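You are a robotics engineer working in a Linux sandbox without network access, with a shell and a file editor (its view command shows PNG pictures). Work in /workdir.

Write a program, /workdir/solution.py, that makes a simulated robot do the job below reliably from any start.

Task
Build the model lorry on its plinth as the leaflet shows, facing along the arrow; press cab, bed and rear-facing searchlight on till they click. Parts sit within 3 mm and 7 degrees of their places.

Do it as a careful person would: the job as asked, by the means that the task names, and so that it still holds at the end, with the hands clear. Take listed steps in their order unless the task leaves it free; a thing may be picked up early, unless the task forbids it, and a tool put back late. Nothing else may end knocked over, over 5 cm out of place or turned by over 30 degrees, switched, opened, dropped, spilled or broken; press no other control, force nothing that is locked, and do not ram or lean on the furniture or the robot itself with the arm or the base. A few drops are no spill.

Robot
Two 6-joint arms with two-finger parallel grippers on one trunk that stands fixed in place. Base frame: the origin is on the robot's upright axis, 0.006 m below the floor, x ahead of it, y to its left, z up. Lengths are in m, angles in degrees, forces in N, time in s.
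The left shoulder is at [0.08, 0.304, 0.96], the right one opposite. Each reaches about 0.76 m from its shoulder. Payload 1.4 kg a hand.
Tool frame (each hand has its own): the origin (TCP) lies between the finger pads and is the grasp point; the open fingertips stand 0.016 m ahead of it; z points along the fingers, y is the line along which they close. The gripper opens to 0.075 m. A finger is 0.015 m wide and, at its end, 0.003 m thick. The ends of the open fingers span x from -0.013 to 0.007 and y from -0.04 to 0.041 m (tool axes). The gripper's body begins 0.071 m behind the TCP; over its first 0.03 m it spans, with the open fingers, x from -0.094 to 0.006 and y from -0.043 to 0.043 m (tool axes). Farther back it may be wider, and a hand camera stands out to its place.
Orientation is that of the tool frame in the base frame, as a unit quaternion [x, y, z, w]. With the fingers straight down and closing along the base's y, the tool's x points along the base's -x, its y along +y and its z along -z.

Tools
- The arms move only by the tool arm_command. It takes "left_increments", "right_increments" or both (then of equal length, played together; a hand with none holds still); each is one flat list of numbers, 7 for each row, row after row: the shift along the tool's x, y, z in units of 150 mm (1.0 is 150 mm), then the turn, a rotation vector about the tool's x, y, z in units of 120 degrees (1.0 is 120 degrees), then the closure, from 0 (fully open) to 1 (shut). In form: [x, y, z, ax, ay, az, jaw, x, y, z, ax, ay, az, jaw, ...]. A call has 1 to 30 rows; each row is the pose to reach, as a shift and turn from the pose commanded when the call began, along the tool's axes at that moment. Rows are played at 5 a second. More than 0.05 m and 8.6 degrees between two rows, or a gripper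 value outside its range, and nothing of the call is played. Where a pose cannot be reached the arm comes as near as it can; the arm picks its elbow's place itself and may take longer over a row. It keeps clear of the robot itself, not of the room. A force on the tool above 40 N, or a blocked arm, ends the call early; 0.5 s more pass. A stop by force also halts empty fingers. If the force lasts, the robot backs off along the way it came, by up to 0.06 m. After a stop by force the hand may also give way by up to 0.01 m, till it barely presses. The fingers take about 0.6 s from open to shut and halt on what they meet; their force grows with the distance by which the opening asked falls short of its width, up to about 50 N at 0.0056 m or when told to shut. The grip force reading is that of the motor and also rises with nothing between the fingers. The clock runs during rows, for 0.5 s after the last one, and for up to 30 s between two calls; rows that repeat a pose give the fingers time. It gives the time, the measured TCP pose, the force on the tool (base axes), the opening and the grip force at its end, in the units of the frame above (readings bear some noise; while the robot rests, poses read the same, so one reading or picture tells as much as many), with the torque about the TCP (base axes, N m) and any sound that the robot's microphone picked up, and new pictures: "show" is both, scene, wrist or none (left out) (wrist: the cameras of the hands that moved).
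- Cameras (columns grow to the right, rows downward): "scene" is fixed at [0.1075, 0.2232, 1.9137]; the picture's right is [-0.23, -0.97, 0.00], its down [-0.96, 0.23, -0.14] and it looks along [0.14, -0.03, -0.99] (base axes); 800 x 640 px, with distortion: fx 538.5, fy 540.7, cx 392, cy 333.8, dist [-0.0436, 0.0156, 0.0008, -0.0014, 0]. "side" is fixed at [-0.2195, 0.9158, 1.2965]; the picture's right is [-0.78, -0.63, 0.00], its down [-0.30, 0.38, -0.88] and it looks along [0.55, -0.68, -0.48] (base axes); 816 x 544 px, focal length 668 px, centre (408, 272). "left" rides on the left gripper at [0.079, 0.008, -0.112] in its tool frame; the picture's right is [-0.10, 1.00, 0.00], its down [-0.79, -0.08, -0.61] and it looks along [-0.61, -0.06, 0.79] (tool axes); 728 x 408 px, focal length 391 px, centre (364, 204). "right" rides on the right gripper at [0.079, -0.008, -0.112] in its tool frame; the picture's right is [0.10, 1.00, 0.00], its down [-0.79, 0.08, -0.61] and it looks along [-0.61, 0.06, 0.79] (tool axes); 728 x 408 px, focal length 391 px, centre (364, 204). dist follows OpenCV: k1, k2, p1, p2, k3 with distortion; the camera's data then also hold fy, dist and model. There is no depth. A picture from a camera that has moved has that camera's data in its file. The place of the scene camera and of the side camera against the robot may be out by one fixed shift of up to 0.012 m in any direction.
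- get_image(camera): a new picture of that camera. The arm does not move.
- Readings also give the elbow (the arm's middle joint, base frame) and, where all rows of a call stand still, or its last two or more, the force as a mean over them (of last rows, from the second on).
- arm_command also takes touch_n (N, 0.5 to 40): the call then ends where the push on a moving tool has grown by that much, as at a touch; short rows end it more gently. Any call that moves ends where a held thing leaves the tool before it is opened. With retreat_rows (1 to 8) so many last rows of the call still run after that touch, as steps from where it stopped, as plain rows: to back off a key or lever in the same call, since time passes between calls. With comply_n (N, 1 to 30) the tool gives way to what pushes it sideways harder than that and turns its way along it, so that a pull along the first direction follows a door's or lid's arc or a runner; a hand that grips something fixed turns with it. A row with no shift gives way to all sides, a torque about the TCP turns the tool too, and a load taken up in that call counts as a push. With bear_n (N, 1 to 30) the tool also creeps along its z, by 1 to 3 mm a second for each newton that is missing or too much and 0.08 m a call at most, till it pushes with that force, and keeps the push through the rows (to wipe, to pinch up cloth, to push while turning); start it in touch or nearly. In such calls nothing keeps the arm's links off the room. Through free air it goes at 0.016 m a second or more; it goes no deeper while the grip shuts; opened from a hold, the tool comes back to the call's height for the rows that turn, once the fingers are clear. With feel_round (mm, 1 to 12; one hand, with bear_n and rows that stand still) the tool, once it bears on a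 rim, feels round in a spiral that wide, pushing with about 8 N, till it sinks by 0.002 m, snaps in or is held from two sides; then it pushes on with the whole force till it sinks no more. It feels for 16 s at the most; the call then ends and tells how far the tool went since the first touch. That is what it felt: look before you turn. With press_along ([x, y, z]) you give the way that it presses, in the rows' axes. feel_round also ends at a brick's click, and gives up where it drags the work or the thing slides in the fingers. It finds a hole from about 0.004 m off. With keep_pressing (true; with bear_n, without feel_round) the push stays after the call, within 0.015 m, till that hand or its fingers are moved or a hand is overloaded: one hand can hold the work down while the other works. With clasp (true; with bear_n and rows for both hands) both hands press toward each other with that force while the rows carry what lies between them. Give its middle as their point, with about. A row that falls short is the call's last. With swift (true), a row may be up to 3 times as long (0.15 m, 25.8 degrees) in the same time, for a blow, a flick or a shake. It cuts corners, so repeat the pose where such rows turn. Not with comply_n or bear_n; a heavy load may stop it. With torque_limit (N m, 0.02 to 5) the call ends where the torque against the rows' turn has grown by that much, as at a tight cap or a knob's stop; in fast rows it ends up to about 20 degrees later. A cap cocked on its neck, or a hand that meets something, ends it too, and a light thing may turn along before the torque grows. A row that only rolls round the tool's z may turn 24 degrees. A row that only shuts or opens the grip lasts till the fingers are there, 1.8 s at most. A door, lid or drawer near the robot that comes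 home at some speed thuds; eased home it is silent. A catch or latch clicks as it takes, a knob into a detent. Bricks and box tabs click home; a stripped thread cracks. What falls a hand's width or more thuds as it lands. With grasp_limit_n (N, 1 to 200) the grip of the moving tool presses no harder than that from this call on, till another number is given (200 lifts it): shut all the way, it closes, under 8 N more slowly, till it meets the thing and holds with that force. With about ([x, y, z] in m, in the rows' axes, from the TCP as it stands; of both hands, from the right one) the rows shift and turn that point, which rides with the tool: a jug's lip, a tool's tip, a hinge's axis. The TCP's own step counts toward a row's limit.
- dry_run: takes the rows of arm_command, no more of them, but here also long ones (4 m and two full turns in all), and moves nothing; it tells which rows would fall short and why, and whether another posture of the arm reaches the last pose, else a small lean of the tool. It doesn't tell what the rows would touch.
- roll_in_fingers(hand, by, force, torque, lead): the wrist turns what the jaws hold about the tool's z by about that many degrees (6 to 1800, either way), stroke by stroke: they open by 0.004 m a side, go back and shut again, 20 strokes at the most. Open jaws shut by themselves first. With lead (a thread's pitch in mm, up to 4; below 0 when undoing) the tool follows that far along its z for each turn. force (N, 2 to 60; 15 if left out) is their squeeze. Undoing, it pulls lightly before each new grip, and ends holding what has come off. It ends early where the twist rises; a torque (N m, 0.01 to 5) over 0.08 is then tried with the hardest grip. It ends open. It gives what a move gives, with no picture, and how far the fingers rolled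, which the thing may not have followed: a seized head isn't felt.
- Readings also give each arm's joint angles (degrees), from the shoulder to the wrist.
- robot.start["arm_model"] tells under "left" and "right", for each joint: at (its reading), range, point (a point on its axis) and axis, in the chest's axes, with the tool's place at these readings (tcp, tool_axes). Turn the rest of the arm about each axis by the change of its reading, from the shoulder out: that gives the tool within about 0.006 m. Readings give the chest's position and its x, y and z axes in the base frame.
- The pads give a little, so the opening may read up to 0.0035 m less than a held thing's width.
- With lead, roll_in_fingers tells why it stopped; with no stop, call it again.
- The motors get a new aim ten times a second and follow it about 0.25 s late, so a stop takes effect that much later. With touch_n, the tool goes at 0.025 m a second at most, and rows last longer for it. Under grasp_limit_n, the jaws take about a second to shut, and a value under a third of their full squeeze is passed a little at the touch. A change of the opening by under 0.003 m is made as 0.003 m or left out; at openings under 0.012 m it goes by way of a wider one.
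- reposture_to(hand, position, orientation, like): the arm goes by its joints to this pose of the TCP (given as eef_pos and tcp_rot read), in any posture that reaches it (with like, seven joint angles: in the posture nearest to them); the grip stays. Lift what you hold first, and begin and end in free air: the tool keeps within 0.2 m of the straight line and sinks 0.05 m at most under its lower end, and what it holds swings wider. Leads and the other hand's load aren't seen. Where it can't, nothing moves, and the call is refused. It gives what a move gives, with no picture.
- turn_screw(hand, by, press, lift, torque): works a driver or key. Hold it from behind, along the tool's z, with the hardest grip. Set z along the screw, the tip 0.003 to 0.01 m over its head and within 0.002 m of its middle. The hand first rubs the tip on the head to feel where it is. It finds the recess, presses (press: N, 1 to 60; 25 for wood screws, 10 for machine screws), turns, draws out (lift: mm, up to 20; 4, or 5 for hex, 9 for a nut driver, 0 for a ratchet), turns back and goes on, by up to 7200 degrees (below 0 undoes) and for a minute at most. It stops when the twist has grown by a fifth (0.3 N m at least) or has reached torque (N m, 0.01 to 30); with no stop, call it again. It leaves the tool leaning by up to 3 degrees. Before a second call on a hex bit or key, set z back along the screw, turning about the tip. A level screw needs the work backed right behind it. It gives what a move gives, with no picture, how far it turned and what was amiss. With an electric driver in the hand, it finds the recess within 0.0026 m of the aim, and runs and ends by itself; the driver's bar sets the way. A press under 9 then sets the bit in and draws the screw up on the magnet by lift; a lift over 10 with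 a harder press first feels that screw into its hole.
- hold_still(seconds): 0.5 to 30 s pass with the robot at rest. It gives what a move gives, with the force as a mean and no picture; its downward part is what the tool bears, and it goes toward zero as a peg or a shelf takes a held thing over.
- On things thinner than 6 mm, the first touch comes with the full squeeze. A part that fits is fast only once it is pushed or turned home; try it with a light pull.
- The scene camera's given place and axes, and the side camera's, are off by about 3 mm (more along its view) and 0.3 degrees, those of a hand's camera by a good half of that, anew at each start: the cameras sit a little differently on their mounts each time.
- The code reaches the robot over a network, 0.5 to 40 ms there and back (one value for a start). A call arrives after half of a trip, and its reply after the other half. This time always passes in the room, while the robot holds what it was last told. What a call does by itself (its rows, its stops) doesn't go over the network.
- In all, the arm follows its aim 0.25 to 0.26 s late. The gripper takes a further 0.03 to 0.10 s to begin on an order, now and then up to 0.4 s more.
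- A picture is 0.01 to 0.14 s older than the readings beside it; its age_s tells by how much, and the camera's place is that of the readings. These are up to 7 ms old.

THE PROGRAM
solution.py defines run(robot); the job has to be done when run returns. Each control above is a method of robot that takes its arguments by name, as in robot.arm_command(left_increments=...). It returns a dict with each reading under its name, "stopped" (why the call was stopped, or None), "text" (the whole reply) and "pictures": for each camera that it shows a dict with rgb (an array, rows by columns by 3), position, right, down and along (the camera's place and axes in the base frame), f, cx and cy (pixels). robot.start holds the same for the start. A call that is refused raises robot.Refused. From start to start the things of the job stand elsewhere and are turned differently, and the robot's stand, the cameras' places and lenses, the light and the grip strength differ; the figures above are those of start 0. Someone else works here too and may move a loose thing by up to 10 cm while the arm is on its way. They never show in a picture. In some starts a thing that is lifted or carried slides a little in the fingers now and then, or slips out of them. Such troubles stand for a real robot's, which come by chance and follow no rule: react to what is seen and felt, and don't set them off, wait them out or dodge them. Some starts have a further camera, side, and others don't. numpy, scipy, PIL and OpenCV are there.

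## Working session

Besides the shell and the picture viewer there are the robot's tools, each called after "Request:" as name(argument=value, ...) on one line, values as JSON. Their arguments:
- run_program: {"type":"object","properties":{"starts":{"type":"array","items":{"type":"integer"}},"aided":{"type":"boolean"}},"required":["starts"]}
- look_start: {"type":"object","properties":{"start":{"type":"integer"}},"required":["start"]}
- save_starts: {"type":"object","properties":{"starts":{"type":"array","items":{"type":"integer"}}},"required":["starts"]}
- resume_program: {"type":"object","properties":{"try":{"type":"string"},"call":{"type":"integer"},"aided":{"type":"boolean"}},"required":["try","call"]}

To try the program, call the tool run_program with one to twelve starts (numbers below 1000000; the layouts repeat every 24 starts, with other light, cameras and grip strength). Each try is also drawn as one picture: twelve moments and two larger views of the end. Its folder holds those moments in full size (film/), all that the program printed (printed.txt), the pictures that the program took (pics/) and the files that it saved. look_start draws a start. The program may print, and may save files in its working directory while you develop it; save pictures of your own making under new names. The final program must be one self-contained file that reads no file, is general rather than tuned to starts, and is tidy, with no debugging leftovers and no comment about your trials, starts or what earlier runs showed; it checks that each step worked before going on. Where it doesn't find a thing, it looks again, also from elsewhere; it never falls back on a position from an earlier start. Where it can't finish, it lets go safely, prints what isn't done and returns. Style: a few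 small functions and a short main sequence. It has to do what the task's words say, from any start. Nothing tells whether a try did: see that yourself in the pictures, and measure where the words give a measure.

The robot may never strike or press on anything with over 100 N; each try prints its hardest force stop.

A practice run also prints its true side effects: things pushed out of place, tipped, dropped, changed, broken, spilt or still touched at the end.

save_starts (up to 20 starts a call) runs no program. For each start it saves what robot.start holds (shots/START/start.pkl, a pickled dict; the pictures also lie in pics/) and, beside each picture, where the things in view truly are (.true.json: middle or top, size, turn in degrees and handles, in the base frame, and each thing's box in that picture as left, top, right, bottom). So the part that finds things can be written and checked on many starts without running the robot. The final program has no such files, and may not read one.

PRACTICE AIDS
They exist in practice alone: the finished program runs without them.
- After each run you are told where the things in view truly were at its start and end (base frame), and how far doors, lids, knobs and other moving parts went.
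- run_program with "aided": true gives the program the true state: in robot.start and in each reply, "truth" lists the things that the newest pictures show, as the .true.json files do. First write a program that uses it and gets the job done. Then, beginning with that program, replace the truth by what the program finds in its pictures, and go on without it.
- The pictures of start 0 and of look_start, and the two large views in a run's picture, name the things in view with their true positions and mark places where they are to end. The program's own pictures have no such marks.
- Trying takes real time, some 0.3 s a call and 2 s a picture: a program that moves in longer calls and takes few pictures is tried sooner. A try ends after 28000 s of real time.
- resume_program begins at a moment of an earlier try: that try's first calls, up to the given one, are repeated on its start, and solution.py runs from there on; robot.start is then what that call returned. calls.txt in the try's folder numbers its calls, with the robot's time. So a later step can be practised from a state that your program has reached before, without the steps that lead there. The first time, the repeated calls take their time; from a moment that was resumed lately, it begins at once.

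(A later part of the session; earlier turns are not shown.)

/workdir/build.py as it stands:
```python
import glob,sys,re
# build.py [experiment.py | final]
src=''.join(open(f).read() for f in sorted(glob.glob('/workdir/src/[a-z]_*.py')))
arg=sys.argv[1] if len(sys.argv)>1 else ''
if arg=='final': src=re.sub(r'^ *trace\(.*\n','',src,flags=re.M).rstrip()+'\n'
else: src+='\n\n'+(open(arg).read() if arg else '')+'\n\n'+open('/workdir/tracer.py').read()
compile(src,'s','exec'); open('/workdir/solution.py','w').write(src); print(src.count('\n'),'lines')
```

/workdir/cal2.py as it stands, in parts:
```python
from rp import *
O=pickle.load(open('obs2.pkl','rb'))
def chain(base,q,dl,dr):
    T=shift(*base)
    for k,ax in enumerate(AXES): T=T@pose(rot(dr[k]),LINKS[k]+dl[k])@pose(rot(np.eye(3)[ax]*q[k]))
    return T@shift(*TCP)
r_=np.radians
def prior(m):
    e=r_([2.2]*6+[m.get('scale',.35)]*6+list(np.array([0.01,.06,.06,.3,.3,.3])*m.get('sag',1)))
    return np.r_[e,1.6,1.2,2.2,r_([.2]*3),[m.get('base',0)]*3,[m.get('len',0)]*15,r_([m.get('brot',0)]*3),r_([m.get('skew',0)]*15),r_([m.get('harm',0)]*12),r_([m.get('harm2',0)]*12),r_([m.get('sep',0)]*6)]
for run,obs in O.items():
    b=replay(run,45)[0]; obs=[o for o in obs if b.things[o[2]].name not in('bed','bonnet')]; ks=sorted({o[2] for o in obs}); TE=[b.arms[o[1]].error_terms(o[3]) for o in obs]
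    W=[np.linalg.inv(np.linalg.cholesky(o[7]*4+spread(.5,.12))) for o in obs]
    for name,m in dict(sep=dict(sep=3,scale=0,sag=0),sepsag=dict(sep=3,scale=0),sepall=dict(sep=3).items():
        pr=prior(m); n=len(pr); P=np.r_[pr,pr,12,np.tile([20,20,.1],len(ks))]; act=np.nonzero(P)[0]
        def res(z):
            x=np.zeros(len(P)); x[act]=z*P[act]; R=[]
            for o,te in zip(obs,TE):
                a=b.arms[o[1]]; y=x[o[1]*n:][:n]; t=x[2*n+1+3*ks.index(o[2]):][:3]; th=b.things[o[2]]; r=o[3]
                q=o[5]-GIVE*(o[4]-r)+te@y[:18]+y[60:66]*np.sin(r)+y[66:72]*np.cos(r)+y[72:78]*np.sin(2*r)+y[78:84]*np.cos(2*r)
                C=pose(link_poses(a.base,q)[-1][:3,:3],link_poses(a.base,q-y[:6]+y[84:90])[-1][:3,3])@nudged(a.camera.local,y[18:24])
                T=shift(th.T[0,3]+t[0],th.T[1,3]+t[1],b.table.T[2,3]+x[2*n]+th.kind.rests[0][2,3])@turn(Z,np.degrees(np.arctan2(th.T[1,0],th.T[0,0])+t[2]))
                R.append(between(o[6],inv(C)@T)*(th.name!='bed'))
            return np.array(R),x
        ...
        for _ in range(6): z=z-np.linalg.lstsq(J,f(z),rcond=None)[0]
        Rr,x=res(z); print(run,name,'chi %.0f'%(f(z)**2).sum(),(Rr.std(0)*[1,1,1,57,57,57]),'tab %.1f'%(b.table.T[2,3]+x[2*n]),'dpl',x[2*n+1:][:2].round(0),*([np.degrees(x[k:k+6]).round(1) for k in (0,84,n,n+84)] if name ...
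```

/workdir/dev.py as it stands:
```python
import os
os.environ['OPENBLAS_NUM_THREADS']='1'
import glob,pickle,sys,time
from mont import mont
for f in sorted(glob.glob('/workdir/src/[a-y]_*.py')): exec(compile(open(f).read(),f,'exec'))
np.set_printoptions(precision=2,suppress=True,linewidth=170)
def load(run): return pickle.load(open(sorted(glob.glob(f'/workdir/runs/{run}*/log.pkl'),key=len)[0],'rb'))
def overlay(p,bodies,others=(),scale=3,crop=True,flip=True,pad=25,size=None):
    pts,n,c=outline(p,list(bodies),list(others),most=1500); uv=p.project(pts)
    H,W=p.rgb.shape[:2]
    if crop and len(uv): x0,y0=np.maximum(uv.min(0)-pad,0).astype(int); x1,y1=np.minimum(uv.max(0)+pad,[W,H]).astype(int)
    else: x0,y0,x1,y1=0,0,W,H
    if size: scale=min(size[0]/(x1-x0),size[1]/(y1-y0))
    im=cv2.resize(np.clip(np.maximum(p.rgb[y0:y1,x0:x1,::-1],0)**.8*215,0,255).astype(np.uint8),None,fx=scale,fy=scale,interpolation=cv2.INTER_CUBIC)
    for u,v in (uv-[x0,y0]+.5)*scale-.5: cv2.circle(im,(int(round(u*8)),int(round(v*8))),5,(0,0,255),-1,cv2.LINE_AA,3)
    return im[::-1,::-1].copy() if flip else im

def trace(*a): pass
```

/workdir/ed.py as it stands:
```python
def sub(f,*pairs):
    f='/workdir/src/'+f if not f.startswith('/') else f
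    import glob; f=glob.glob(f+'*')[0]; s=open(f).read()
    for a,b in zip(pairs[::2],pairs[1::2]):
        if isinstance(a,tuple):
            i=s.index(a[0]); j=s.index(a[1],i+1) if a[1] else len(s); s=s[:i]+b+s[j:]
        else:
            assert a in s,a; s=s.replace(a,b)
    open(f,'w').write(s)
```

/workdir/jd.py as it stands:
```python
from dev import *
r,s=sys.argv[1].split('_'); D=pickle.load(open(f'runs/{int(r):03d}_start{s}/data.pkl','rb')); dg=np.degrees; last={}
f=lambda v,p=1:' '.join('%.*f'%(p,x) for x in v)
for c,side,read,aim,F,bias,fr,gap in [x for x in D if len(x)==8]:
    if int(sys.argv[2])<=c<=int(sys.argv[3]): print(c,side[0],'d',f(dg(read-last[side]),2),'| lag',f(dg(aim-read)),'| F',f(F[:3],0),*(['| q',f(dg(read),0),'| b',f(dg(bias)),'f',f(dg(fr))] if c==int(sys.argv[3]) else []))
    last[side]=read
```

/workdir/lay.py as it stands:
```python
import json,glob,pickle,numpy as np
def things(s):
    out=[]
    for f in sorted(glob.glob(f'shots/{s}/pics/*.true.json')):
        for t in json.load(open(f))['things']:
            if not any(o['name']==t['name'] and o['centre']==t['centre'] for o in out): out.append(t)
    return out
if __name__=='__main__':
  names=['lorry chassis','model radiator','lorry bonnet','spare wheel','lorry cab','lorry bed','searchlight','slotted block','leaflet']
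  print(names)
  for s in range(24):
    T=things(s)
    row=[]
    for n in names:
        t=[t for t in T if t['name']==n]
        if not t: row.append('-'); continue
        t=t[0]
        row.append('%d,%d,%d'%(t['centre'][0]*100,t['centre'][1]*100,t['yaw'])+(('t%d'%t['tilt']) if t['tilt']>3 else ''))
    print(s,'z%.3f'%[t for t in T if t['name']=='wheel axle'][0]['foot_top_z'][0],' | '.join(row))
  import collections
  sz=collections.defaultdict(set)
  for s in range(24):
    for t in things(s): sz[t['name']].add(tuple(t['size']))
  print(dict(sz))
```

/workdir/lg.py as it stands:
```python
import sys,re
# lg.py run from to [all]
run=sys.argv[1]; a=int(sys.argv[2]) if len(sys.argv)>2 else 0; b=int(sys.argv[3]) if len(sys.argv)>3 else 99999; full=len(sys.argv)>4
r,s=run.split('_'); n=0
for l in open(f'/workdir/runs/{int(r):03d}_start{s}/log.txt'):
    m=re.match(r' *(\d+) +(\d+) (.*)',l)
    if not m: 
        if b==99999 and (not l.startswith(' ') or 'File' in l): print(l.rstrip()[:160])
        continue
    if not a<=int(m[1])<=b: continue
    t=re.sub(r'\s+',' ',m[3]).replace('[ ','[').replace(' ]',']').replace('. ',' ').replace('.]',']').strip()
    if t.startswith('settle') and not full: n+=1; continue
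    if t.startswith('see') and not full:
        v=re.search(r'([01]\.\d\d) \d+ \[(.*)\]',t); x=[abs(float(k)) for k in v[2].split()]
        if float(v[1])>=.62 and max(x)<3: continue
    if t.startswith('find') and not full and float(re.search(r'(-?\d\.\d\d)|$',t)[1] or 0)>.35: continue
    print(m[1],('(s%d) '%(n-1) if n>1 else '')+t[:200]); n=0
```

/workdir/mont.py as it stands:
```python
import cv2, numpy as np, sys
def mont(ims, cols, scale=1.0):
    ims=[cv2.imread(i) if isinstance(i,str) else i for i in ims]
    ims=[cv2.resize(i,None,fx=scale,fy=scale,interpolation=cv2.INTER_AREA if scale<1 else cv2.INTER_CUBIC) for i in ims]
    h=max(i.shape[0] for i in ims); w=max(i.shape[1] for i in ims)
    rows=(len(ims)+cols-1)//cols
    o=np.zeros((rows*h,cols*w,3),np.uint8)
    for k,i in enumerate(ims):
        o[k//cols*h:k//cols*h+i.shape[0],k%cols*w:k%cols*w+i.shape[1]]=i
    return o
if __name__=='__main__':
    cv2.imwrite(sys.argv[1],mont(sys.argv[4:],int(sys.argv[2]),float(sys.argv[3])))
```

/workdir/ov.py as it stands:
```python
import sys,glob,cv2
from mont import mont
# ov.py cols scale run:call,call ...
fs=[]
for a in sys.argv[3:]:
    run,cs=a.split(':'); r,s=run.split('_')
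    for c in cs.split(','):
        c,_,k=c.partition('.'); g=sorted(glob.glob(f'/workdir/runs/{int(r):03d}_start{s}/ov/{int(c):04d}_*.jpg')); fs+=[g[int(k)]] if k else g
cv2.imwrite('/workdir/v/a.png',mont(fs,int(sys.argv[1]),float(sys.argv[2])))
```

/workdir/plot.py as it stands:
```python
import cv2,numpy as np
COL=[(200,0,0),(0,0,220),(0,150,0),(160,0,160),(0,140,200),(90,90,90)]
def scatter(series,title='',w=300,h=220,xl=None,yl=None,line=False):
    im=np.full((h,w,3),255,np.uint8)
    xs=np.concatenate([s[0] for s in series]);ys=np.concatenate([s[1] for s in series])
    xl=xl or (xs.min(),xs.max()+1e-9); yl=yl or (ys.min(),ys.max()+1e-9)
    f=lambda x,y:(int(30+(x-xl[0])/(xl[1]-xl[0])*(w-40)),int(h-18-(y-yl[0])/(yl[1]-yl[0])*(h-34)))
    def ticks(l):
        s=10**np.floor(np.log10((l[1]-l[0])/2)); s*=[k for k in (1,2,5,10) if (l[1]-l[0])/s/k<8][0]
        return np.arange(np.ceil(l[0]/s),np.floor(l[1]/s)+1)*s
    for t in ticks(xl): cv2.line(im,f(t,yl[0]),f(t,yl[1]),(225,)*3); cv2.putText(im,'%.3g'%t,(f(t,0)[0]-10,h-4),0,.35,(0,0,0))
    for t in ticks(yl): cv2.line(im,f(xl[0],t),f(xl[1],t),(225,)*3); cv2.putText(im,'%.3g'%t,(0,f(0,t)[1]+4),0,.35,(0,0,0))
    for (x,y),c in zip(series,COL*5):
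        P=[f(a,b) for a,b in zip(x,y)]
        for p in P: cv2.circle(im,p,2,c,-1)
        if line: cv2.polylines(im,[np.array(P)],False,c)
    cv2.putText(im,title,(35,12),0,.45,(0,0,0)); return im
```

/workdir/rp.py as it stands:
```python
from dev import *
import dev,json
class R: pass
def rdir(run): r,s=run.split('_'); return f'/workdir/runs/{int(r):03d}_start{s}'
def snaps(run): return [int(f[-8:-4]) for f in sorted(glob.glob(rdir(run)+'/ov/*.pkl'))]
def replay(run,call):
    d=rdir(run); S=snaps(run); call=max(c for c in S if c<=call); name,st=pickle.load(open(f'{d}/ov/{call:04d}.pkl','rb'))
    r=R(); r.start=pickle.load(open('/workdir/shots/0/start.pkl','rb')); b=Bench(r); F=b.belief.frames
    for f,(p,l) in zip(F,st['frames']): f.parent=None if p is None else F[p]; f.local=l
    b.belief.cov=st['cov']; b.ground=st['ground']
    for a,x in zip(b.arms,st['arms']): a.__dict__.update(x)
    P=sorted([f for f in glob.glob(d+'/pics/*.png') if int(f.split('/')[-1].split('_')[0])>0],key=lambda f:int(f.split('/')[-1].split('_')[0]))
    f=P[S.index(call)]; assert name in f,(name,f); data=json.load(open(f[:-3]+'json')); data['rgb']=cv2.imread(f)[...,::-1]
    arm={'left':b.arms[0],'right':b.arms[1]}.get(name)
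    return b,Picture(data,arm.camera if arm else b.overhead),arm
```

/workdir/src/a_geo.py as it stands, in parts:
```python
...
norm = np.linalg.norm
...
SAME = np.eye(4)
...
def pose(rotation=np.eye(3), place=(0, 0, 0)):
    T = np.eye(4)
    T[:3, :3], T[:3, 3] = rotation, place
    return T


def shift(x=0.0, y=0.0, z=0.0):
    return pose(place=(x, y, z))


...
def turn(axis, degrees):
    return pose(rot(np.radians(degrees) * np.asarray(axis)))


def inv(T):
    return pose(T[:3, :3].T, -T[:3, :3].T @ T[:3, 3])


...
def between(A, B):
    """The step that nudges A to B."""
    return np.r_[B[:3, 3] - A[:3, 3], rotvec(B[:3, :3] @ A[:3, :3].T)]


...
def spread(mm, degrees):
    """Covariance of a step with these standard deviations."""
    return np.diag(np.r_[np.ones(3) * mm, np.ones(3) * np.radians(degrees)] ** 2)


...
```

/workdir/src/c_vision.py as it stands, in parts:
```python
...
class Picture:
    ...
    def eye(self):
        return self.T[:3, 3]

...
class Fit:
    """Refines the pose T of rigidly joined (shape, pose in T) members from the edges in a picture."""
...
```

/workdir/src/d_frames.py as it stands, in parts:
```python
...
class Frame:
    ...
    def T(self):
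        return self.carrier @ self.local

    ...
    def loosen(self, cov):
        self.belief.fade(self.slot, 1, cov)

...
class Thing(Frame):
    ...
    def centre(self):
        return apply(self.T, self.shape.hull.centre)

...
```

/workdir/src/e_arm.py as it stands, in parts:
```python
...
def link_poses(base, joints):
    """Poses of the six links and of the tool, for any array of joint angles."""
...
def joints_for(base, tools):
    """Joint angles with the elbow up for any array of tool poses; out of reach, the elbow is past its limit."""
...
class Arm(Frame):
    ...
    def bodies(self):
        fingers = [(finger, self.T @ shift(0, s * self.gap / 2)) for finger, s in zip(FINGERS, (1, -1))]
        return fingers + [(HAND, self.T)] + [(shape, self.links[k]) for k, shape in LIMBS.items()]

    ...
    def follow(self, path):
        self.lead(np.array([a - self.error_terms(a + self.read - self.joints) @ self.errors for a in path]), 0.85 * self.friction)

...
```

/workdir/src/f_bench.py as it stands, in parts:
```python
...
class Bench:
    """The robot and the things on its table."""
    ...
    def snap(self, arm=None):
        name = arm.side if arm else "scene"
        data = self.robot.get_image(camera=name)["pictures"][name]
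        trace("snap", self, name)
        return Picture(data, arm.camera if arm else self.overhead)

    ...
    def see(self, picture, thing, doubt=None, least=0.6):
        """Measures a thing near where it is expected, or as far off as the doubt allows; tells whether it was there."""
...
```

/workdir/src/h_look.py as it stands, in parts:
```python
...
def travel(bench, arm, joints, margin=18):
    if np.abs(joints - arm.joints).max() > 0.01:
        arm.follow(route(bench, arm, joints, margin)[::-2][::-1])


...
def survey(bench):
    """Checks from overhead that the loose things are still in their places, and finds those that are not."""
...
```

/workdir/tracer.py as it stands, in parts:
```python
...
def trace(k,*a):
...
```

```bash
cd /workdir && sed -i 's/dict(sep=3).items/dict(sep=3)).items/' cal2.py; python3 cal2.py | sed 's/  */ /g'
```

```text
11_0 sep chi 230 [1.54 0.9 1.81 0.65 0.38 0.23] tab 747.6 dpl [ 1. -0.]
11_0 sepsag chi 194 [1.35 0.92 1.77 0.66 0.32 0.22] tab 748.2 dpl [ 1. -1.] [-0.5 0.8 0.8 0.8 -1.2 -0.3] [-0.5 -0.4 0.6 2.5 -1.1 -0.1] [0.2 0.8 0.8 0.8 0.3 1.4] [ 0.1 0.8 -1.7 4.3 0.3 0.5]
11_0 sepall chi 179 [1.3 0.83 1.74 0.66 0.31 0.2 ] tab 747.4 dpl [-0. 0.]
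11_1 sep chi 227 [1.69 0.81 2.15 0.75 1.02 0.21] tab 733.3 dpl [ 2. -0.]
11_1 sepsag chi 206 [1.67 0.83 2.24 0.72 0.98 0.21] tab 735.4 dpl [2. 0.] [-1. -1.4 -1.4 -1.4 -0.3 -0.3] [-1.1 0.1 0.3 -3.8 0.3 -0.6] [-1.8 -0.1 -0.1 -0.1 -1.1 -1.1] [-1.9 -0.1 0.3 -0.9 -1.6 -0.1]
11_1 sepall chi 199 [1.69 0.83 2.28 0.68 0.98 0.21] tab 736.6 dpl [3. 2.]
11_2 sep chi 1105 [1.56 2.17 1.84 0.4 0.28 0.2 ] tab 705.1 dpl [ -6. -11.]
11_2 sepsag chi 1006 [1.53 1.94 1.76 0.3 0.38 0.19] tab 707.7 dpl [-4. -0.] [ 2.1 1. 1. 1. -2.1 -4.6] [ 0.8 4.3 -0.9 5.5 -2.1 -0. ] [ 1.1 0.1 0.1 0.1 -2.6 -1.2] [ 0.9 4.8 1.1 -1.9 -3.6 1. ]
11_2 sepall chi 817 [1.49 1.5 1.58 0.29 0.5 0.21] tab 721.2 dpl [ 1. -2.]
11_9 sep chi 1104 [0.83 3.58 1.71 0.29 0.21 0.47] tab 730.6 dpl [ 5. -1.]
11_9 sepsag chi 1071 [0.71 3.54 1.66 0.34 0.22 0.45] tab 740.1 dpl [ 3. -1.] [-0. -1.6 -1.6 -1.6 2.5 -4.1] [ 1.4 -2.1 1. -4.5 2.9 -2.7] [-1.4 -0.8 -0.8 -0.8 0.3 -1.8] [-0.7 -1.5 0.1 -1.7 0.3 -2.3]
11_9 sepall chi 1024 [0.87 3.45 1.46 0.35 0.3 0.41] tab 742.9 dpl [ 3. -1.]
```

```bash
cd /workdir && cat > an5.py <<'E'
from rp import *
from lay import things
O=pickle.load(open('obs2.pkl','rb')); dg=np.degrees; OUT={}
for run in O:
    b,p,_=replay(run,snaps(run)[1]); TT=things(int(run.split('_')[1])); A=[];B=[]
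    for t in b.things[3:-3]:
        c=[np.array(x['centre'])*1000 for x in TT if t.name in x['name'] and norm(np.array(x['centre'][:2])*1000-t.centre[:2])<30]
        if c and t.name in('axle','bed','spare wheel','bonnet','slotted block','chassis'): A.append(complex(*t.centre[:2])); B.append(complex(*c[0][:2]))
    A,B=np.array(A),np.array(B); k=np.polyfit(A,B,1); z=[x for x in TT if 'axle' in x['name']][0]['centre'][2]*1000-21
    P=b['plinth'].T; w=np.polyval(k,complex(*P[:2,3])); P=shift(w.real,w.imag,z+12.5)@turn(Z,dg(np.arctan2(P[1,0],P[0,0])+np.angle(k[0])))
    b0=replay(run,45)[0]; print(run,np.abs(np.polyval(k,A)-B).round(1),P[:3,3],'est',between(P,b0['plinth'].T)*[1,1,1,57,57,57]); seen=[]; OUT[run]=[]
    for o in sorted(O[run],key=lambda o:o[1]):
        if o[2] or any(np.abs(o[3]-q).max()<.2 for q in seen): continue
        seen.append(o[3]); a=b0.arms[o[1]]; T=P@inv(o[6])@inv(b.arms[o[1]].camera.local); Rd=link_poses(a.base,o[3])[-1]
        if run!='11_1': print(o[0],o[1],dg(o[3]).round(0),(between(Rd,T)*[1,1,1,57,57,57]).round(1),dg(joints_for(a.base,T)-o[3]).round(1))
E
python3 an5.py | sed 's/  */ /g; s/\. / /g'
```

```text
11_0 [0.1 1.3 1.6 0.4 0.4 0.5 0.3 0.6] [416.14 201.44 758.5 ] est [-15.06 1.99 0.71 0.02 0.54 0.02]
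8 0 [-51 36 103 64 -45 59.] [ 8.3 4.5 2.9 2.6 0.4 -0.6] [ 1.1 1.2 -1.2 1.2 -2 1.4]
10 0 [-45 8 145 12 -37 110.] [ 4.8 7.1 -3.2 2.7 1 -0.2] [ 1.5 1.6 -0.7 0.2 -0.7 2.5]
13 0 [ 7 47 76 74 24 -47.] [ 1.8 -2.8 -1.5 1 2.6 -0.7] [-0.9 2.8 -4.3 3.7 -1.1 -0.6]
15 0 [ 24 11 153 -7 45 -100.] [ 4.3 -6.2 -8.7 -0.3 3 0.2] [-2.2 2.1 -1.3 0.3 -1.7 -2.6]
33 0 [ 29 28 138 41 42 -49.] [ 3.8 -6 -0.6 -0.3 2.4 -0.8] [-2.3 1.2 -1.6 1.1 -0.1 -2.4]
37 0 [-39 11 136 31 1 44.] [ 2.5 10.6 -1.9 2.6 1.2 -0.1] [ 1.4 1.8 -1.1 1.9 -1.3 1.5]
49 0 [ -1 30 105 41 1 -15.] [-1.6 -1.2 -2.1 1.2 2.5 -0.2] [-0.7 2.1 -2.6 3 -1.2 -0.5]
80 0 [-22 44 82 51 1 -36.] [-0.5 3.3 -3.3 2.4 2 -0.2] [-0.2 2.6 -3.7 3.9 -1.5 0.1]
128 0 [-19 30 100 40 -4 -33.] [-1.4 2.4 -4.1 2.2 2.2 -0 ] [-0.3 2.3 -2.7 3.2 -1.4 -0.1]
171 0 [-21 34 101 42 1 54.] [-1 4.5 -2.2 2.2 1.6 -0.2] [-0.1 1.7 -1.9 2.5 -1.4 0.2]
213 0 [ -9 25 120 44 29 -66.] [ 2.1 1.8 -3.5 1.7 2.2 -0.4] [-0.2 2.3 -2.8 2.9 -1.4 -0.1]
216 0 [-38 23 117 39 2 -8.] [ 2.8 10 -1.3 2.4 1.8 -0.3] [ 1.2 2 -2.1 3 -0.9 1.5]
229 0 [ -2 26 100 53 1 -15.] [-1.7 -1 -2.5 1.2 2.6 -0.3] [-0.7 2.3 -2.4 2.8 -1.1 -0.4]
251 0 [ -16 71 34 65 21 -105.] [ -2.4 3.9 -25.5 5.5 3.2 -0.3] [ -0.8 12 -20.6 13.4 -4.4 0 ]
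19 1 [ 35 51 63 46 -44 100.] [ 8.1 -3.6 -13.7 -2.9 3.5 -0.9] [-0.7 4.7 -6.7 6.6 0.4 0.1]
21 1 [ 39 63 40 57 -37 102.] [ 8.1 -7.3 -15 -3 3.3 -1.3] [ -1 7.1 -11.7 9 0.3 0.2]
24 1 [ 74 67 44 54 37 -110.] [ 12.9 -14.4 -15.8 -2.8 0.4 -1.1] [-1.6 1 1.2 0.2 0.3 -0.7]
26 1 [ 78 41 85 25 41 -110.] [ 13.5 -10.8 -16.6 -2.6 0.3 -0.9] [-1.8 1.3 1 -0.4 -0.2 -1.2]
29 1 [ 17 46 99 13 -76 83.] [12 0.9 -8.1 -1.9 4.2 -0.4] [-0.3 3.4 -5.5 7.1 0.6 -0.4]
197 1 [58 52 68 57 -0 87.] [ 8.6 -9.8 -9.6 -3.9 2 -1.6] [-1.4 4.4 -6.1 6.1 0.4 0.2]
11_1 [1 0.7 0.5 0.8 0.1 0.5 0.4 0.4] [411.2 -13.12 749.5 ] est [ 5.25 -7.58 -3.3 0.16 1.28 -1.54]
11_2 [0.8 0.3 0.2 0.9 0.3 0.1 0.3 0.4] [516.34 33.74 753.5 ] est [-8.53 11.98 -5.9 -0.04 1.27 1.1 ]
5 0 [ 6 54 73 64 59 -78.] [ 9.3 -2.4 -8.1 1 6.2 1.9] [-0.5 3.2 -4.7 3.3 -1.2 -5.1]
8 0 [-58 44 90 42 -48 95.] [ 8.8 17.5 -3.9 1.4 -2 3.2] [ 1.8 1.4 0.2 -0.1 -2.6 -1.9]
10 0 [-52 65 46 73 -36 69.] [ 6 13.1 -3.3 2.2 -2.1 3.3] [ 1 2.7 -2.9 2.6 -2.8 -3.3]
13 0 [ -5 39 106 12 45 -95.] [ 9.5 1.6 -10.3 0.9 5.8 3.4] [-0 2.6 -3.6 3.8 -1.6 -4.4]
15 0 [ -9 72 32 81 39 -59.] [ -0.1 -0.4 -13.9 2.9 5.6 3.1] [ -0.3 7.3 -11.7 7.6 -1.7 -4.6]
17 0 [-11 57 48 74 32 -81.] [ 6.7 4.6 -10.7 2.8 4.2 4 ] [ 0.3 4.3 -6.6 4.7 -1.9 -4.4]
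37 0 [-5 68 41 64 22 18.] [-6.4 -1.3 -7.9 1.8 4.8 4.2] [-0.4 5 -7.9 6.2 -1.7 -4.8]
50 0 [-38 63 63 55 -47 85.] [ 3.2 11 -0.9 1.4 -1.6 2.8] [ 1 2.2 -2.8 2.4 -2 -3 ]
74 0 [-16 58 58 51 -7 12.] [-0.7 2.8 -5.8 1.5 2.1 4.6] [ 0.1 4.3 -6.9 5.6 -1.8 -4.3]
134 0 [-4 73 28 71 23 20.] [-11.7 -3.1 -12.6 1.7 5.4 3.9] [-0.6 5.9 -8.9 6.7 -1.7 -4.8]
20 1 [ 8 47 88 33 -59 104.] [-0.7 -4.2 11 2.8 -1.4 0.5] [-0.8 -0.6 0.5 -0.4 -2.8 -1.5]
23 1 [ 63 51 77 40 49 -88.] [ 0.2 -7.1 -9.7 1.6 1.8 0.4] [-0.8 -1.6 4.1 -3.8 -2.6 -1 ]
25 1 [ 62 78 32 72 53 -86.] [ -1.2 -7.4 -11.6 1.6 1.9 -0.2] [-0.6 -4.2 9.6 -6.5 -2.5 -0.7]
28 1 [ 19 71 38 67 -36 97.] [ 0.8 -0.1 6.5 2.9 -0.5 0.3] [-0.6 -1.3 2.6 -2.2 -2.7 -0.8]
30 1 [ 1 21 132 -10 -57 109.] [-6.3 -3.6 11.8 2.2 -1.9 1.6] [-1 -1.3 0.6 0.2 -3.3 -1.7]
11_9 [0.7 0.2 0.4 0.1 0.2 0.3 0.2 0.2] [521.23 -19.29 748.5 ] est [ 8.65 -6.38 -0.45 -0.14 0.61 -0.69]
6 0 [ -0 53 74 53 59 -90.] [-1.6 8.1 4.9 -2.1 -0.3 3.2] [ 1.2 -3.4 6.8 -7.4 2.1 -4.2]
9 0 [-60 57 66 56 -51 91.] [ -8.5 6.2 -12.5 -6.5 -1.1 4.1] [-0.2 -1.4 4.2 -3.9 2.2 -6.7]
12 0 [ -13 47 95 17 39 -105.] [-1 5.6 8.3 -3.1 -0.3 3.3] [ 0.9 -2.5 5.3 -6.6 1.8 -4.4]
15 0 [-63 41 101 22 -57 99.] [ -6.8 5.7 -10 -7 -0.4 2.8] [-0.3 -0.5 2.4 -2.6 1.8 -6.9]
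17 0 [-54 76 26 82 -42 103.] [ 6.6 13.6 -16 -6 -1.4 6 ] [ 1.9 -3.3 8.9 -7.8 2.7 -5.3]
42 0 [ -6 46 117 11 56 -96.] [ 0.4 6.9 6.2 -2.1 -0.3 3.4] [ 1.4 -1.6 4.3 -6.7 1.8 -4.3]
46 0 [-35 36 101 32 12 49.] [-5.2 -5.4 -1 -4 -0.4 4.6] [ 0.2 -2.2 4.6 -6.2 2 -5.2]
58 0 [-28 63 48 53 -8 -10.] [ 2.5 -0.9 -4.2 -4.9 -1.9 4.7] [ 1.1 -4 9.1 -8.5 2.3 -4.5]
27 1 [ 0 57 66 57 -59 89.] [-6.7 3.3 -3.5 -0.5 -3.3 1.3] [ 0.5 -1.9 4.2 -4.2 0.5 -1.6]
30 1 [ 57 57 67 55 48 -92.] [-3.2 4.6 -2.6 0.1 -0.3 1.2] [ 0.6 -0.3 1.4 -2 0.2 -0.8]
32 1 [ 62 38 106 16 54 -94.] [-3.8 4.3 -0.1 -0.3 -0.6 1.1] [ 0.8 0 0.7 -1.5 0.5 -0.9]
35 1 [ 4 37 110 9 -53 105.] [-6.3 3.4 -0.7 -0.9 -3.2 1.1] [ 0.6 -1.2 2.5 -3.2 0.8 -1.5]
37 1 [ 17 70 30 76 -30 93.] [-5.1 2.1 -4.3 -0.3 -2.8 1.5] [ 0.6 -5.3 11.1 -7.8 1 -1.1]
```

```bash
cd /workdir && python3 ov.py 3 1.1 11_9:9,15,17,19,42,58; python3 jd.py 11_9 13 23; python3 lg.py 11_9 5 23 all
```

```text
13 l d -33.05 -13.16 -1.69 17.40 -62.98 132.96 | lag -0.2 -1.4 0.7 0.6 -1.5 2.0 | F 4 -6 -0
14 l d -16.77 6.98 7.69 -12.62 -32.80 70.70 | lag -0.2 -0.7 0.3 -0.7 -1.1 0.4 | F 1 0 -1
16 l d 9.29 34.98 -74.81 60.32 15.35 4.14 | lag 0.3 0.8 -0.6 0.5 0.5 0.3 | F -4 6 0
18 l d 3.71 -11.17 8.72 -2.20 9.27 3.99 | lag 0.1 0.3 -1.1 0.6 0.7 0.3 | F 6 -6 2
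20 l d -0.01 0.01 -0.19 0.21 0.48 0.32 | lag 0.1 0.3 -0.9 0.4 0.2 0.0 | F 1 -1 0
22 l d -0.02 -0.01 -0.03 0.06 0.00 -0.01 | lag 0.2 0.3 -0.9 0.3 0.2 0.0 | F -0 0 0
6 see l plinth 0.95 1777 [-5.7 -4.8 -15.6 3.4 0.9 -3.2]
9 see l plinth 0.91 1504 [7.9 5.5 -1.3 5.5 3.6 -1]
12 see l plinth 0.96 1030 [-2.4 -3.1 -1.6 -0 -0 -0.8]
15 see l plinth 0.90 1681 [-0.7 -1.1 -2.2 -0.1 0.1 -0.1]
17 see l plinth 0.04 1470 [1 -0.8 0.4 -0.1 -0.1 0]
19 see l plinth 0.09 1565 [0.5 -3.1 -1 -0.2 0 -0.1]
21 see l plinth 0.10 1559 [0.3 -3.4 -1.2 -0.2 0.1 -0.1]
23 see l plinth 0.09 1551 [0.4 -3 -1 -0.2 0 -0.1]
23 calibrated left [1 -1 0.5 -3.1 2.7 -4.2 -0.3 0.1 -0.1 0 -0 0.1 0 0 0 -0 0.1 -0] 742.19 [534.3 -22.2 755]
```

View /workdir/v/a.png

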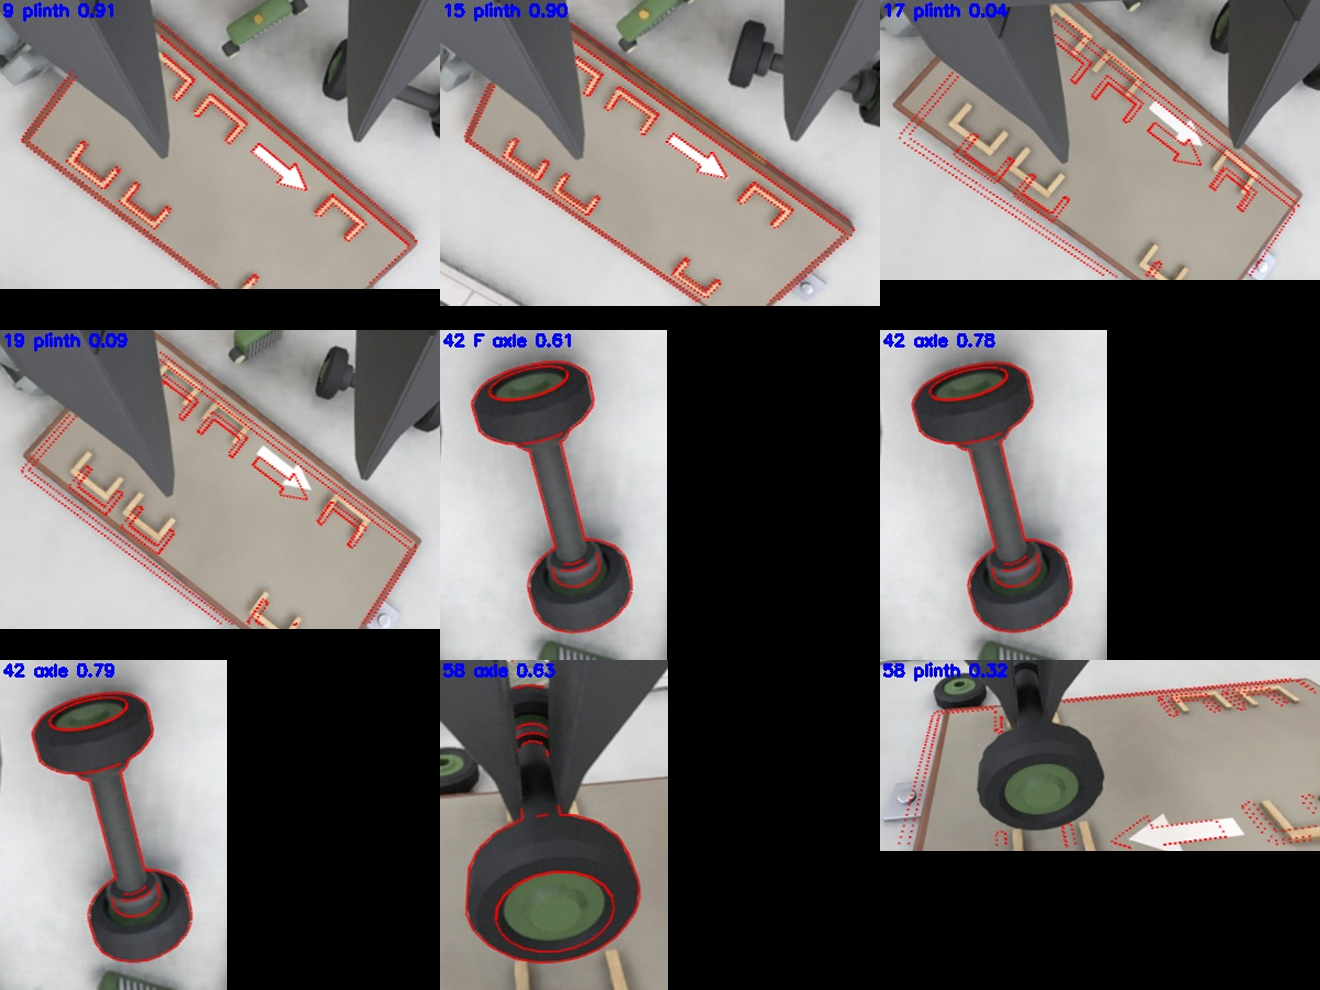

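```bash
cd /workdir && python3 - <<'E'
from ed import sub
sub('/workdir/cal2.py',("    for name,m in dict(",".items():\n        pr"),"    for name,m in dict(r=dict(scale=0,sag=0),rb=dict(base=10,scale=0,sag=0),rbs=dict(base=10,scale=0),rbss=dict(base=10))",
"r_([m.get('skew',0)]*15)","r_([0]*5+[2.5]+[0]*9)",
"C=pose(link_poses(a.base,q)[-1][:3,:3],link_poses(a.base,q-y[:6]+y[84:90])[-1][:3,3])@","C=chain(a.base,q,y[24:42].reshape(6,3),y[42:60].reshape(6,3))@",
("*([np.degrees(x[k:k+6])",None),"*([np.r_[np.degrees(np.r_[x[k:k+6],x[k+50],x[k+13:k+17]*10]),x[k+24:k+27]].round(1) for k in (0,n)] if name=='rbs' else []))\n")
E
python3 cal2.py | sed 's/  */ /g'
```

```text
11_0 r chi 275 [1.9 0.92 2.37 0.66 0.36 0.24] tab 748.1 dpl [2. 1.]
11_0 rb chi 274 [1.88 0.92 2.32 0.66 0.37 0.24] tab 747.0 dpl [1. 2.]
11_0 rbs chi 206 [1.5 0.91 2.04 0.67 0.3 0.22] tab 750.0 dpl [1. 0.] [-0.3 -0.7 0.8 2.3 -1.2 -0.3 -0.1 0.4 0.3 3.1 -0.1 -0.5 0.4 1.3] [ 0.1 -0.9 -1.2 4. 0.4 1.2 0.2 1.3 0.4 2.6 -0.4 1.1 0.5 -3.9]
11_0 rbss chi 187 [1.44 0.83 1.95 0.67 0.29 0.2 ] tab 749.2 dpl [0. 0.]
11_1 r chi 255 [1.62 0.82 2. 0.84 1.01 0.21] tab 734.5 dpl [ 2. -2.]
11_1 rb chi 248 [1.62 0.81 1.99 0.83 1.05 0.21] tab 733.8 dpl [3. 2.]
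11_1 rbs chi 220 [1.61 0.79 2.15 0.81 0.96 0.19] tab 736.0 dpl [3. 2.] [-0.3 -0.3 0.2 -4. -0.2 -0.3 -0.3 0.5 0.4 2.8 -0.3 -4.1 -1.3 -2.6] [-1.7 0. 0.1 -0.5 -0.9 -0.9 0.6 0.4 0.2 3.7 -1.1 3.5 -1. 0.7]
11_1 rbss chi 207 [1.57 0.77 2.13 0.78 0.94 0.2 ] tab 737.7 dpl [2. 3.]
11_2 r chi 1288 [1.66 2.58 1.01 0.45 0.59 0.32] tab 729.3 dpl [ 8. -1.]
11_2 rb chi 1272 [1.66 2.58 1.03 0.45 0.58 0.3 ] tab 731.6 dpl [ 5. -1.]
11_2 rbs chi 1223 [1.66 2.41 1.09 0.42 0.59 0.3 ] tab 736.2 dpl [ 5. -1.] [ 0. 0.2 -0.7 3.9 -0.4 -4.6 1.8 1.7 -3.3 1. -2.5 -0.4 3. -1.2] [ 0.2 0. 0.6 -2.1 -2.7 -0.7 0.5 0.3 0.1 -0.5 -2. -0.8 -2.9 0.3]
11_2 rbss chi 836 [1.51 1.48 1.35 0.32 0.66 0.3 ] tab 738.2 dpl [ 5. -1.]
11_9 r chi 573 [1.17 2.29 1.14 0.39 0.16 0.37] tab 731.9 dpl [3. 2.]
11_9 rb chi 567 [1.17 2.28 1.12 0.4 0.19 0.38] tab 732.4 dpl [ 2. -2.]
11_9 rbs chi 483 [0.63 2.13 1.08 0.39 0.15 0.4 ] tab 739.3 dpl [-1. -1.] [ 2.5 -2.8 1.3 -3.7 -0.2 -3.9 -3.7 1.4 0.8 0.4 -6.3 3.9 1.8 -6.2] [-0.5 -0.6 -0.2 -1.5 0.2 -1.7 -0.1 0.6 0.1 0.9 -0.9 -3.6 -1.5 3.3]
11_9 rbss chi 455 [0.66 2.11 1.03 0.41 0.13 0.35] tab 741.6 dpl [-2. -1.]
```

```bash
cd /workdir && cat > x2.py <<'E'
def run(robot):
    b=Bench(robot); survey(b); a=b.arms[0]; P=b['plinth']
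    q0=np.radians([-58,35,100,40,-45,100]); q1=np.radians([-52,70,22,80,-42,100])
    travel(b,a,q0,30); b.see(b.snap(a),P)
    path=list(np.linspace(q0,q1,10))+list(np.linspace(q1,q0,6))[1:]
    qm=(q0+q1)/2
    for j,amp in ((0,18),(4,20),(5,-50),(3,14)):
        for k in ((0,-.5,-1,-.5,0,.5,1,.5,0) if j<5 else (0,.3,.6,1,1.3)): path.append(qm+np.eye(6)[j]*np.radians(amp)*k)
    for q in path:
        a.follow(np.linspace(a.joints,q,5)[1:]); a.loosen(spread(3,.6)); p=b.snap(a); b.see(p,P)
        f=Fit(p,[(P.shape,SAME)],P.T,spread(10,3),b.bodies([P]),(8,4,3,3)); trace('data','obs',a.read,a.aim,a.taken_up,inv(p.T)@f.T,f.score,f.count,np.kron(np.eye(2),p.T[:3,:3].T)@f.cov@np.kron(np.eye(2),p.T[:3,:3]),0)
E
python3 build.py x2.py
```

```text
1591 lines
```

Request:
run_program(starts=[9,2], aided=true)

```text
start 9: the program ran to its end; ended at 130 s after 101 calls; force stops 0; side effects: none; picture: runs/012_start9/film.png
truly, at the start (base frame, m): wheel axle middle [0.583, 0.246, 0.757], turned -160.0 degrees; wheel axle middle [0.391, 0.049, 0.757], turned -171.0 degrees; wheel axle middle [0.674, 0.378, 0.757], turned 7.0 degrees; lorry chassis middle [0.411, 0.404, 0.754], turned -92.0 degrees; model radiator middle [0.398, -0.055, 0.756], turned -119.0 degrees; lorry bonnet middle [0.301, -0.044, 0.754], turned -39.0 degrees; spare wheel middle [0.643, 0.09, 0.743], turned 30.0 degrees; side board middle [0.547, -0.321, 0.758], turned -71.0 degrees; side board middle [0.581, -0.309, 0.758], turned -71.0 degrees; tail board middle [0.615, -0.298, 0.758], turned -71.0 degrees; lorry cab middle [0.359, -0.372, 0.76], turned -82.0 degrees; lorry bed middle [0.346, -0.176, 0.761], turned 86.0 degrees; searchlight middle [0.494, -0.203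, 0.755], turned -15.0 degrees; slotted block middle [0.581, -0.309, 0.745], turned -71.0 degrees
truly, at the end (base frame, m): wheel axle middle [0.583, 0.246, 0.757], turned -160.0 degrees; wheel axle middle [0.391, 0.049, 0.757], turned -171.0 degrees; wheel axle middle [0.674, 0.378, 0.757], turned 7.0 degrees; lorry chassis middle [0.411, 0.404, 0.754], turned -92.0 degrees; model radiator middle [0.398, -0.055, 0.756], turned -119.0 degrees; lorry bonnet middle [0.301, -0.044, 0.754], turned -39.0 degrees; spare wheel middle [0.643, 0.09, 0.743], turned 30.0 degrees; side board middle [0.547, -0.321, 0.758], turned -71.0 degrees; side board middle [0.581, -0.309, 0.758], turned -71.0 degrees; tail board middle [0.615, -0.298, 0.758], turned -71.0 degrees; lorry cab middle [0.359, -0.372, 0.76], turned -82.0 degrees; lorry bed middle [0.346, -0.176, 0.761], turned 86.0 degrees; searchlight middle [0.494, -0.203, 0.755], turned -15.0 degrees; slotted block middle [0.581, -0.309, 0.745], turned -71.0 degrees; leaflet middle [0.814, -0.032, 0.869], turned -93.0 degrees

start 2: the program ran to its end; ended at 129 s after 100 calls; force stops 0; side effects: none; picture: runs/012_start2/film.png
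truly, at the start (base frame, m): wheel axle middle [0.561, 0.189, 0.762], turned 67.0 degrees; wheel axle middle [0.48, 0.278, 0.761], turned -98.0 degrees; wheel axle middle [0.475, 0.385, 0.761], turned -166.0 degrees; lorry chassis middle [0.329, 0.327, 0.758], turned -84.0 degrees; model radiator middle [0.454, -0.306, 0.76], turned 28.0 degrees; lorry bonnet middle [0.37, -0.345, 0.758], turned -14.0 degrees; spare wheel middle [0.585, 0.279, 0.747], turned 75.0 degrees; side board middle [0.528, -0.265, 0.762], turned -75.0 degrees; side board middle [0.563, -0.256, 0.762], turned -75.0 degrees; tail board middle [0.597, -0.246, 0.762], turned -75.0 degrees; lorry cab middle [0.586, -0.449, 0.764], turned 123.0 degrees; lorry bed middle [0.359, -0.064, 0.765], turned 75.0 degrees; searchlight middle [0.341, -0.244, 0.758], turned 135.0 degrees; slotted block middle [0.563, -0.256, 0.749], turned -75.0 degrees
truly, at the end (base frame, m): wheel axle middle [0.561, 0.189, 0.762], turned 67.0 degrees; wheel axle middle [0.48, 0.278, 0.761], turned -98.0 degrees; wheel axle middle [0.475, 0.385, 0.761], turned -166.0 degrees; lorry chassis middle [0.329, 0.327, 0.758], turned -84.0 degrees; model radiator middle [0.454, -0.306, 0.76], turned 28.0 degrees; lorry bonnet middle [0.37, -0.345, 0.758], turned -14.0 degrees; spare wheel middle [0.585, 0.279, 0.747], turned 75.0 degrees; side board middle [0.528, -0.265, 0.762], turned -75.0 degrees; side board middle [0.563, -0.256, 0.762], turned -75.0 degrees; tail board middle [0.597, -0.246, 0.762], turned -75.0 degrees; lorry cab middle [0.586, -0.449, 0.764], turned 123.0 degrees; lorry bed middle [0.359, -0.064, 0.765], turned 75.0 degrees; searchlight middle [0.341, -0.244, 0.758], turned 135.0 degrees; slotted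 block middle [0.563, -0.256, 0.749], turned -75.0 degrees; leaflet middle [0.774, -0.011, 0.873], turned -80.0 degrees
```

```bash
cd /workdir && cat > an6.py <<'E'
from rp import *
from plot import scatter
dg=np.degrees; ims=[]
for run,P in (('12_9',(521.23,-19.29,748.5)),('12_2',(516.34,33.74,753.5))):
    b=replay(run,snaps(run)[1])[0]; a=b.arms[0]; Pl=pose(b['plinth'].T[:3,:3],P); Pl=shift(*P)@turn(Z,dg(np.arctan2(Pl[1,0],Pl[0,0])))
    D=[x for x in pickle.load(open(rdir(run)+'/data.pkl','rb')) if len(x)==9]; print(min(x[5] for x in D))
    E=np.array([between(link_poses(a.base,x[1])[-1],Pl@inv(x[4])@inv(a.camera.local)) for x in D]); Q=dg([x[1] for x in D]); n=np.arange(len(D))
    ims+=[scatter([(n,Q[:,j]) for j in range(6)],'joints',480,330,line=True),scatter([(n,E[:,j]) for j in range(3)],'pos err',480,330,line=True),scatter([(n,dg(E[:,j])) for j in range(3,6)],'rot err',480,330,line=True)]
cv2.imwrite('v/a.png',mont(ims,3))
E
python3 an6.py
```

```text
0.8515065578599266
0.34074795382721945
```

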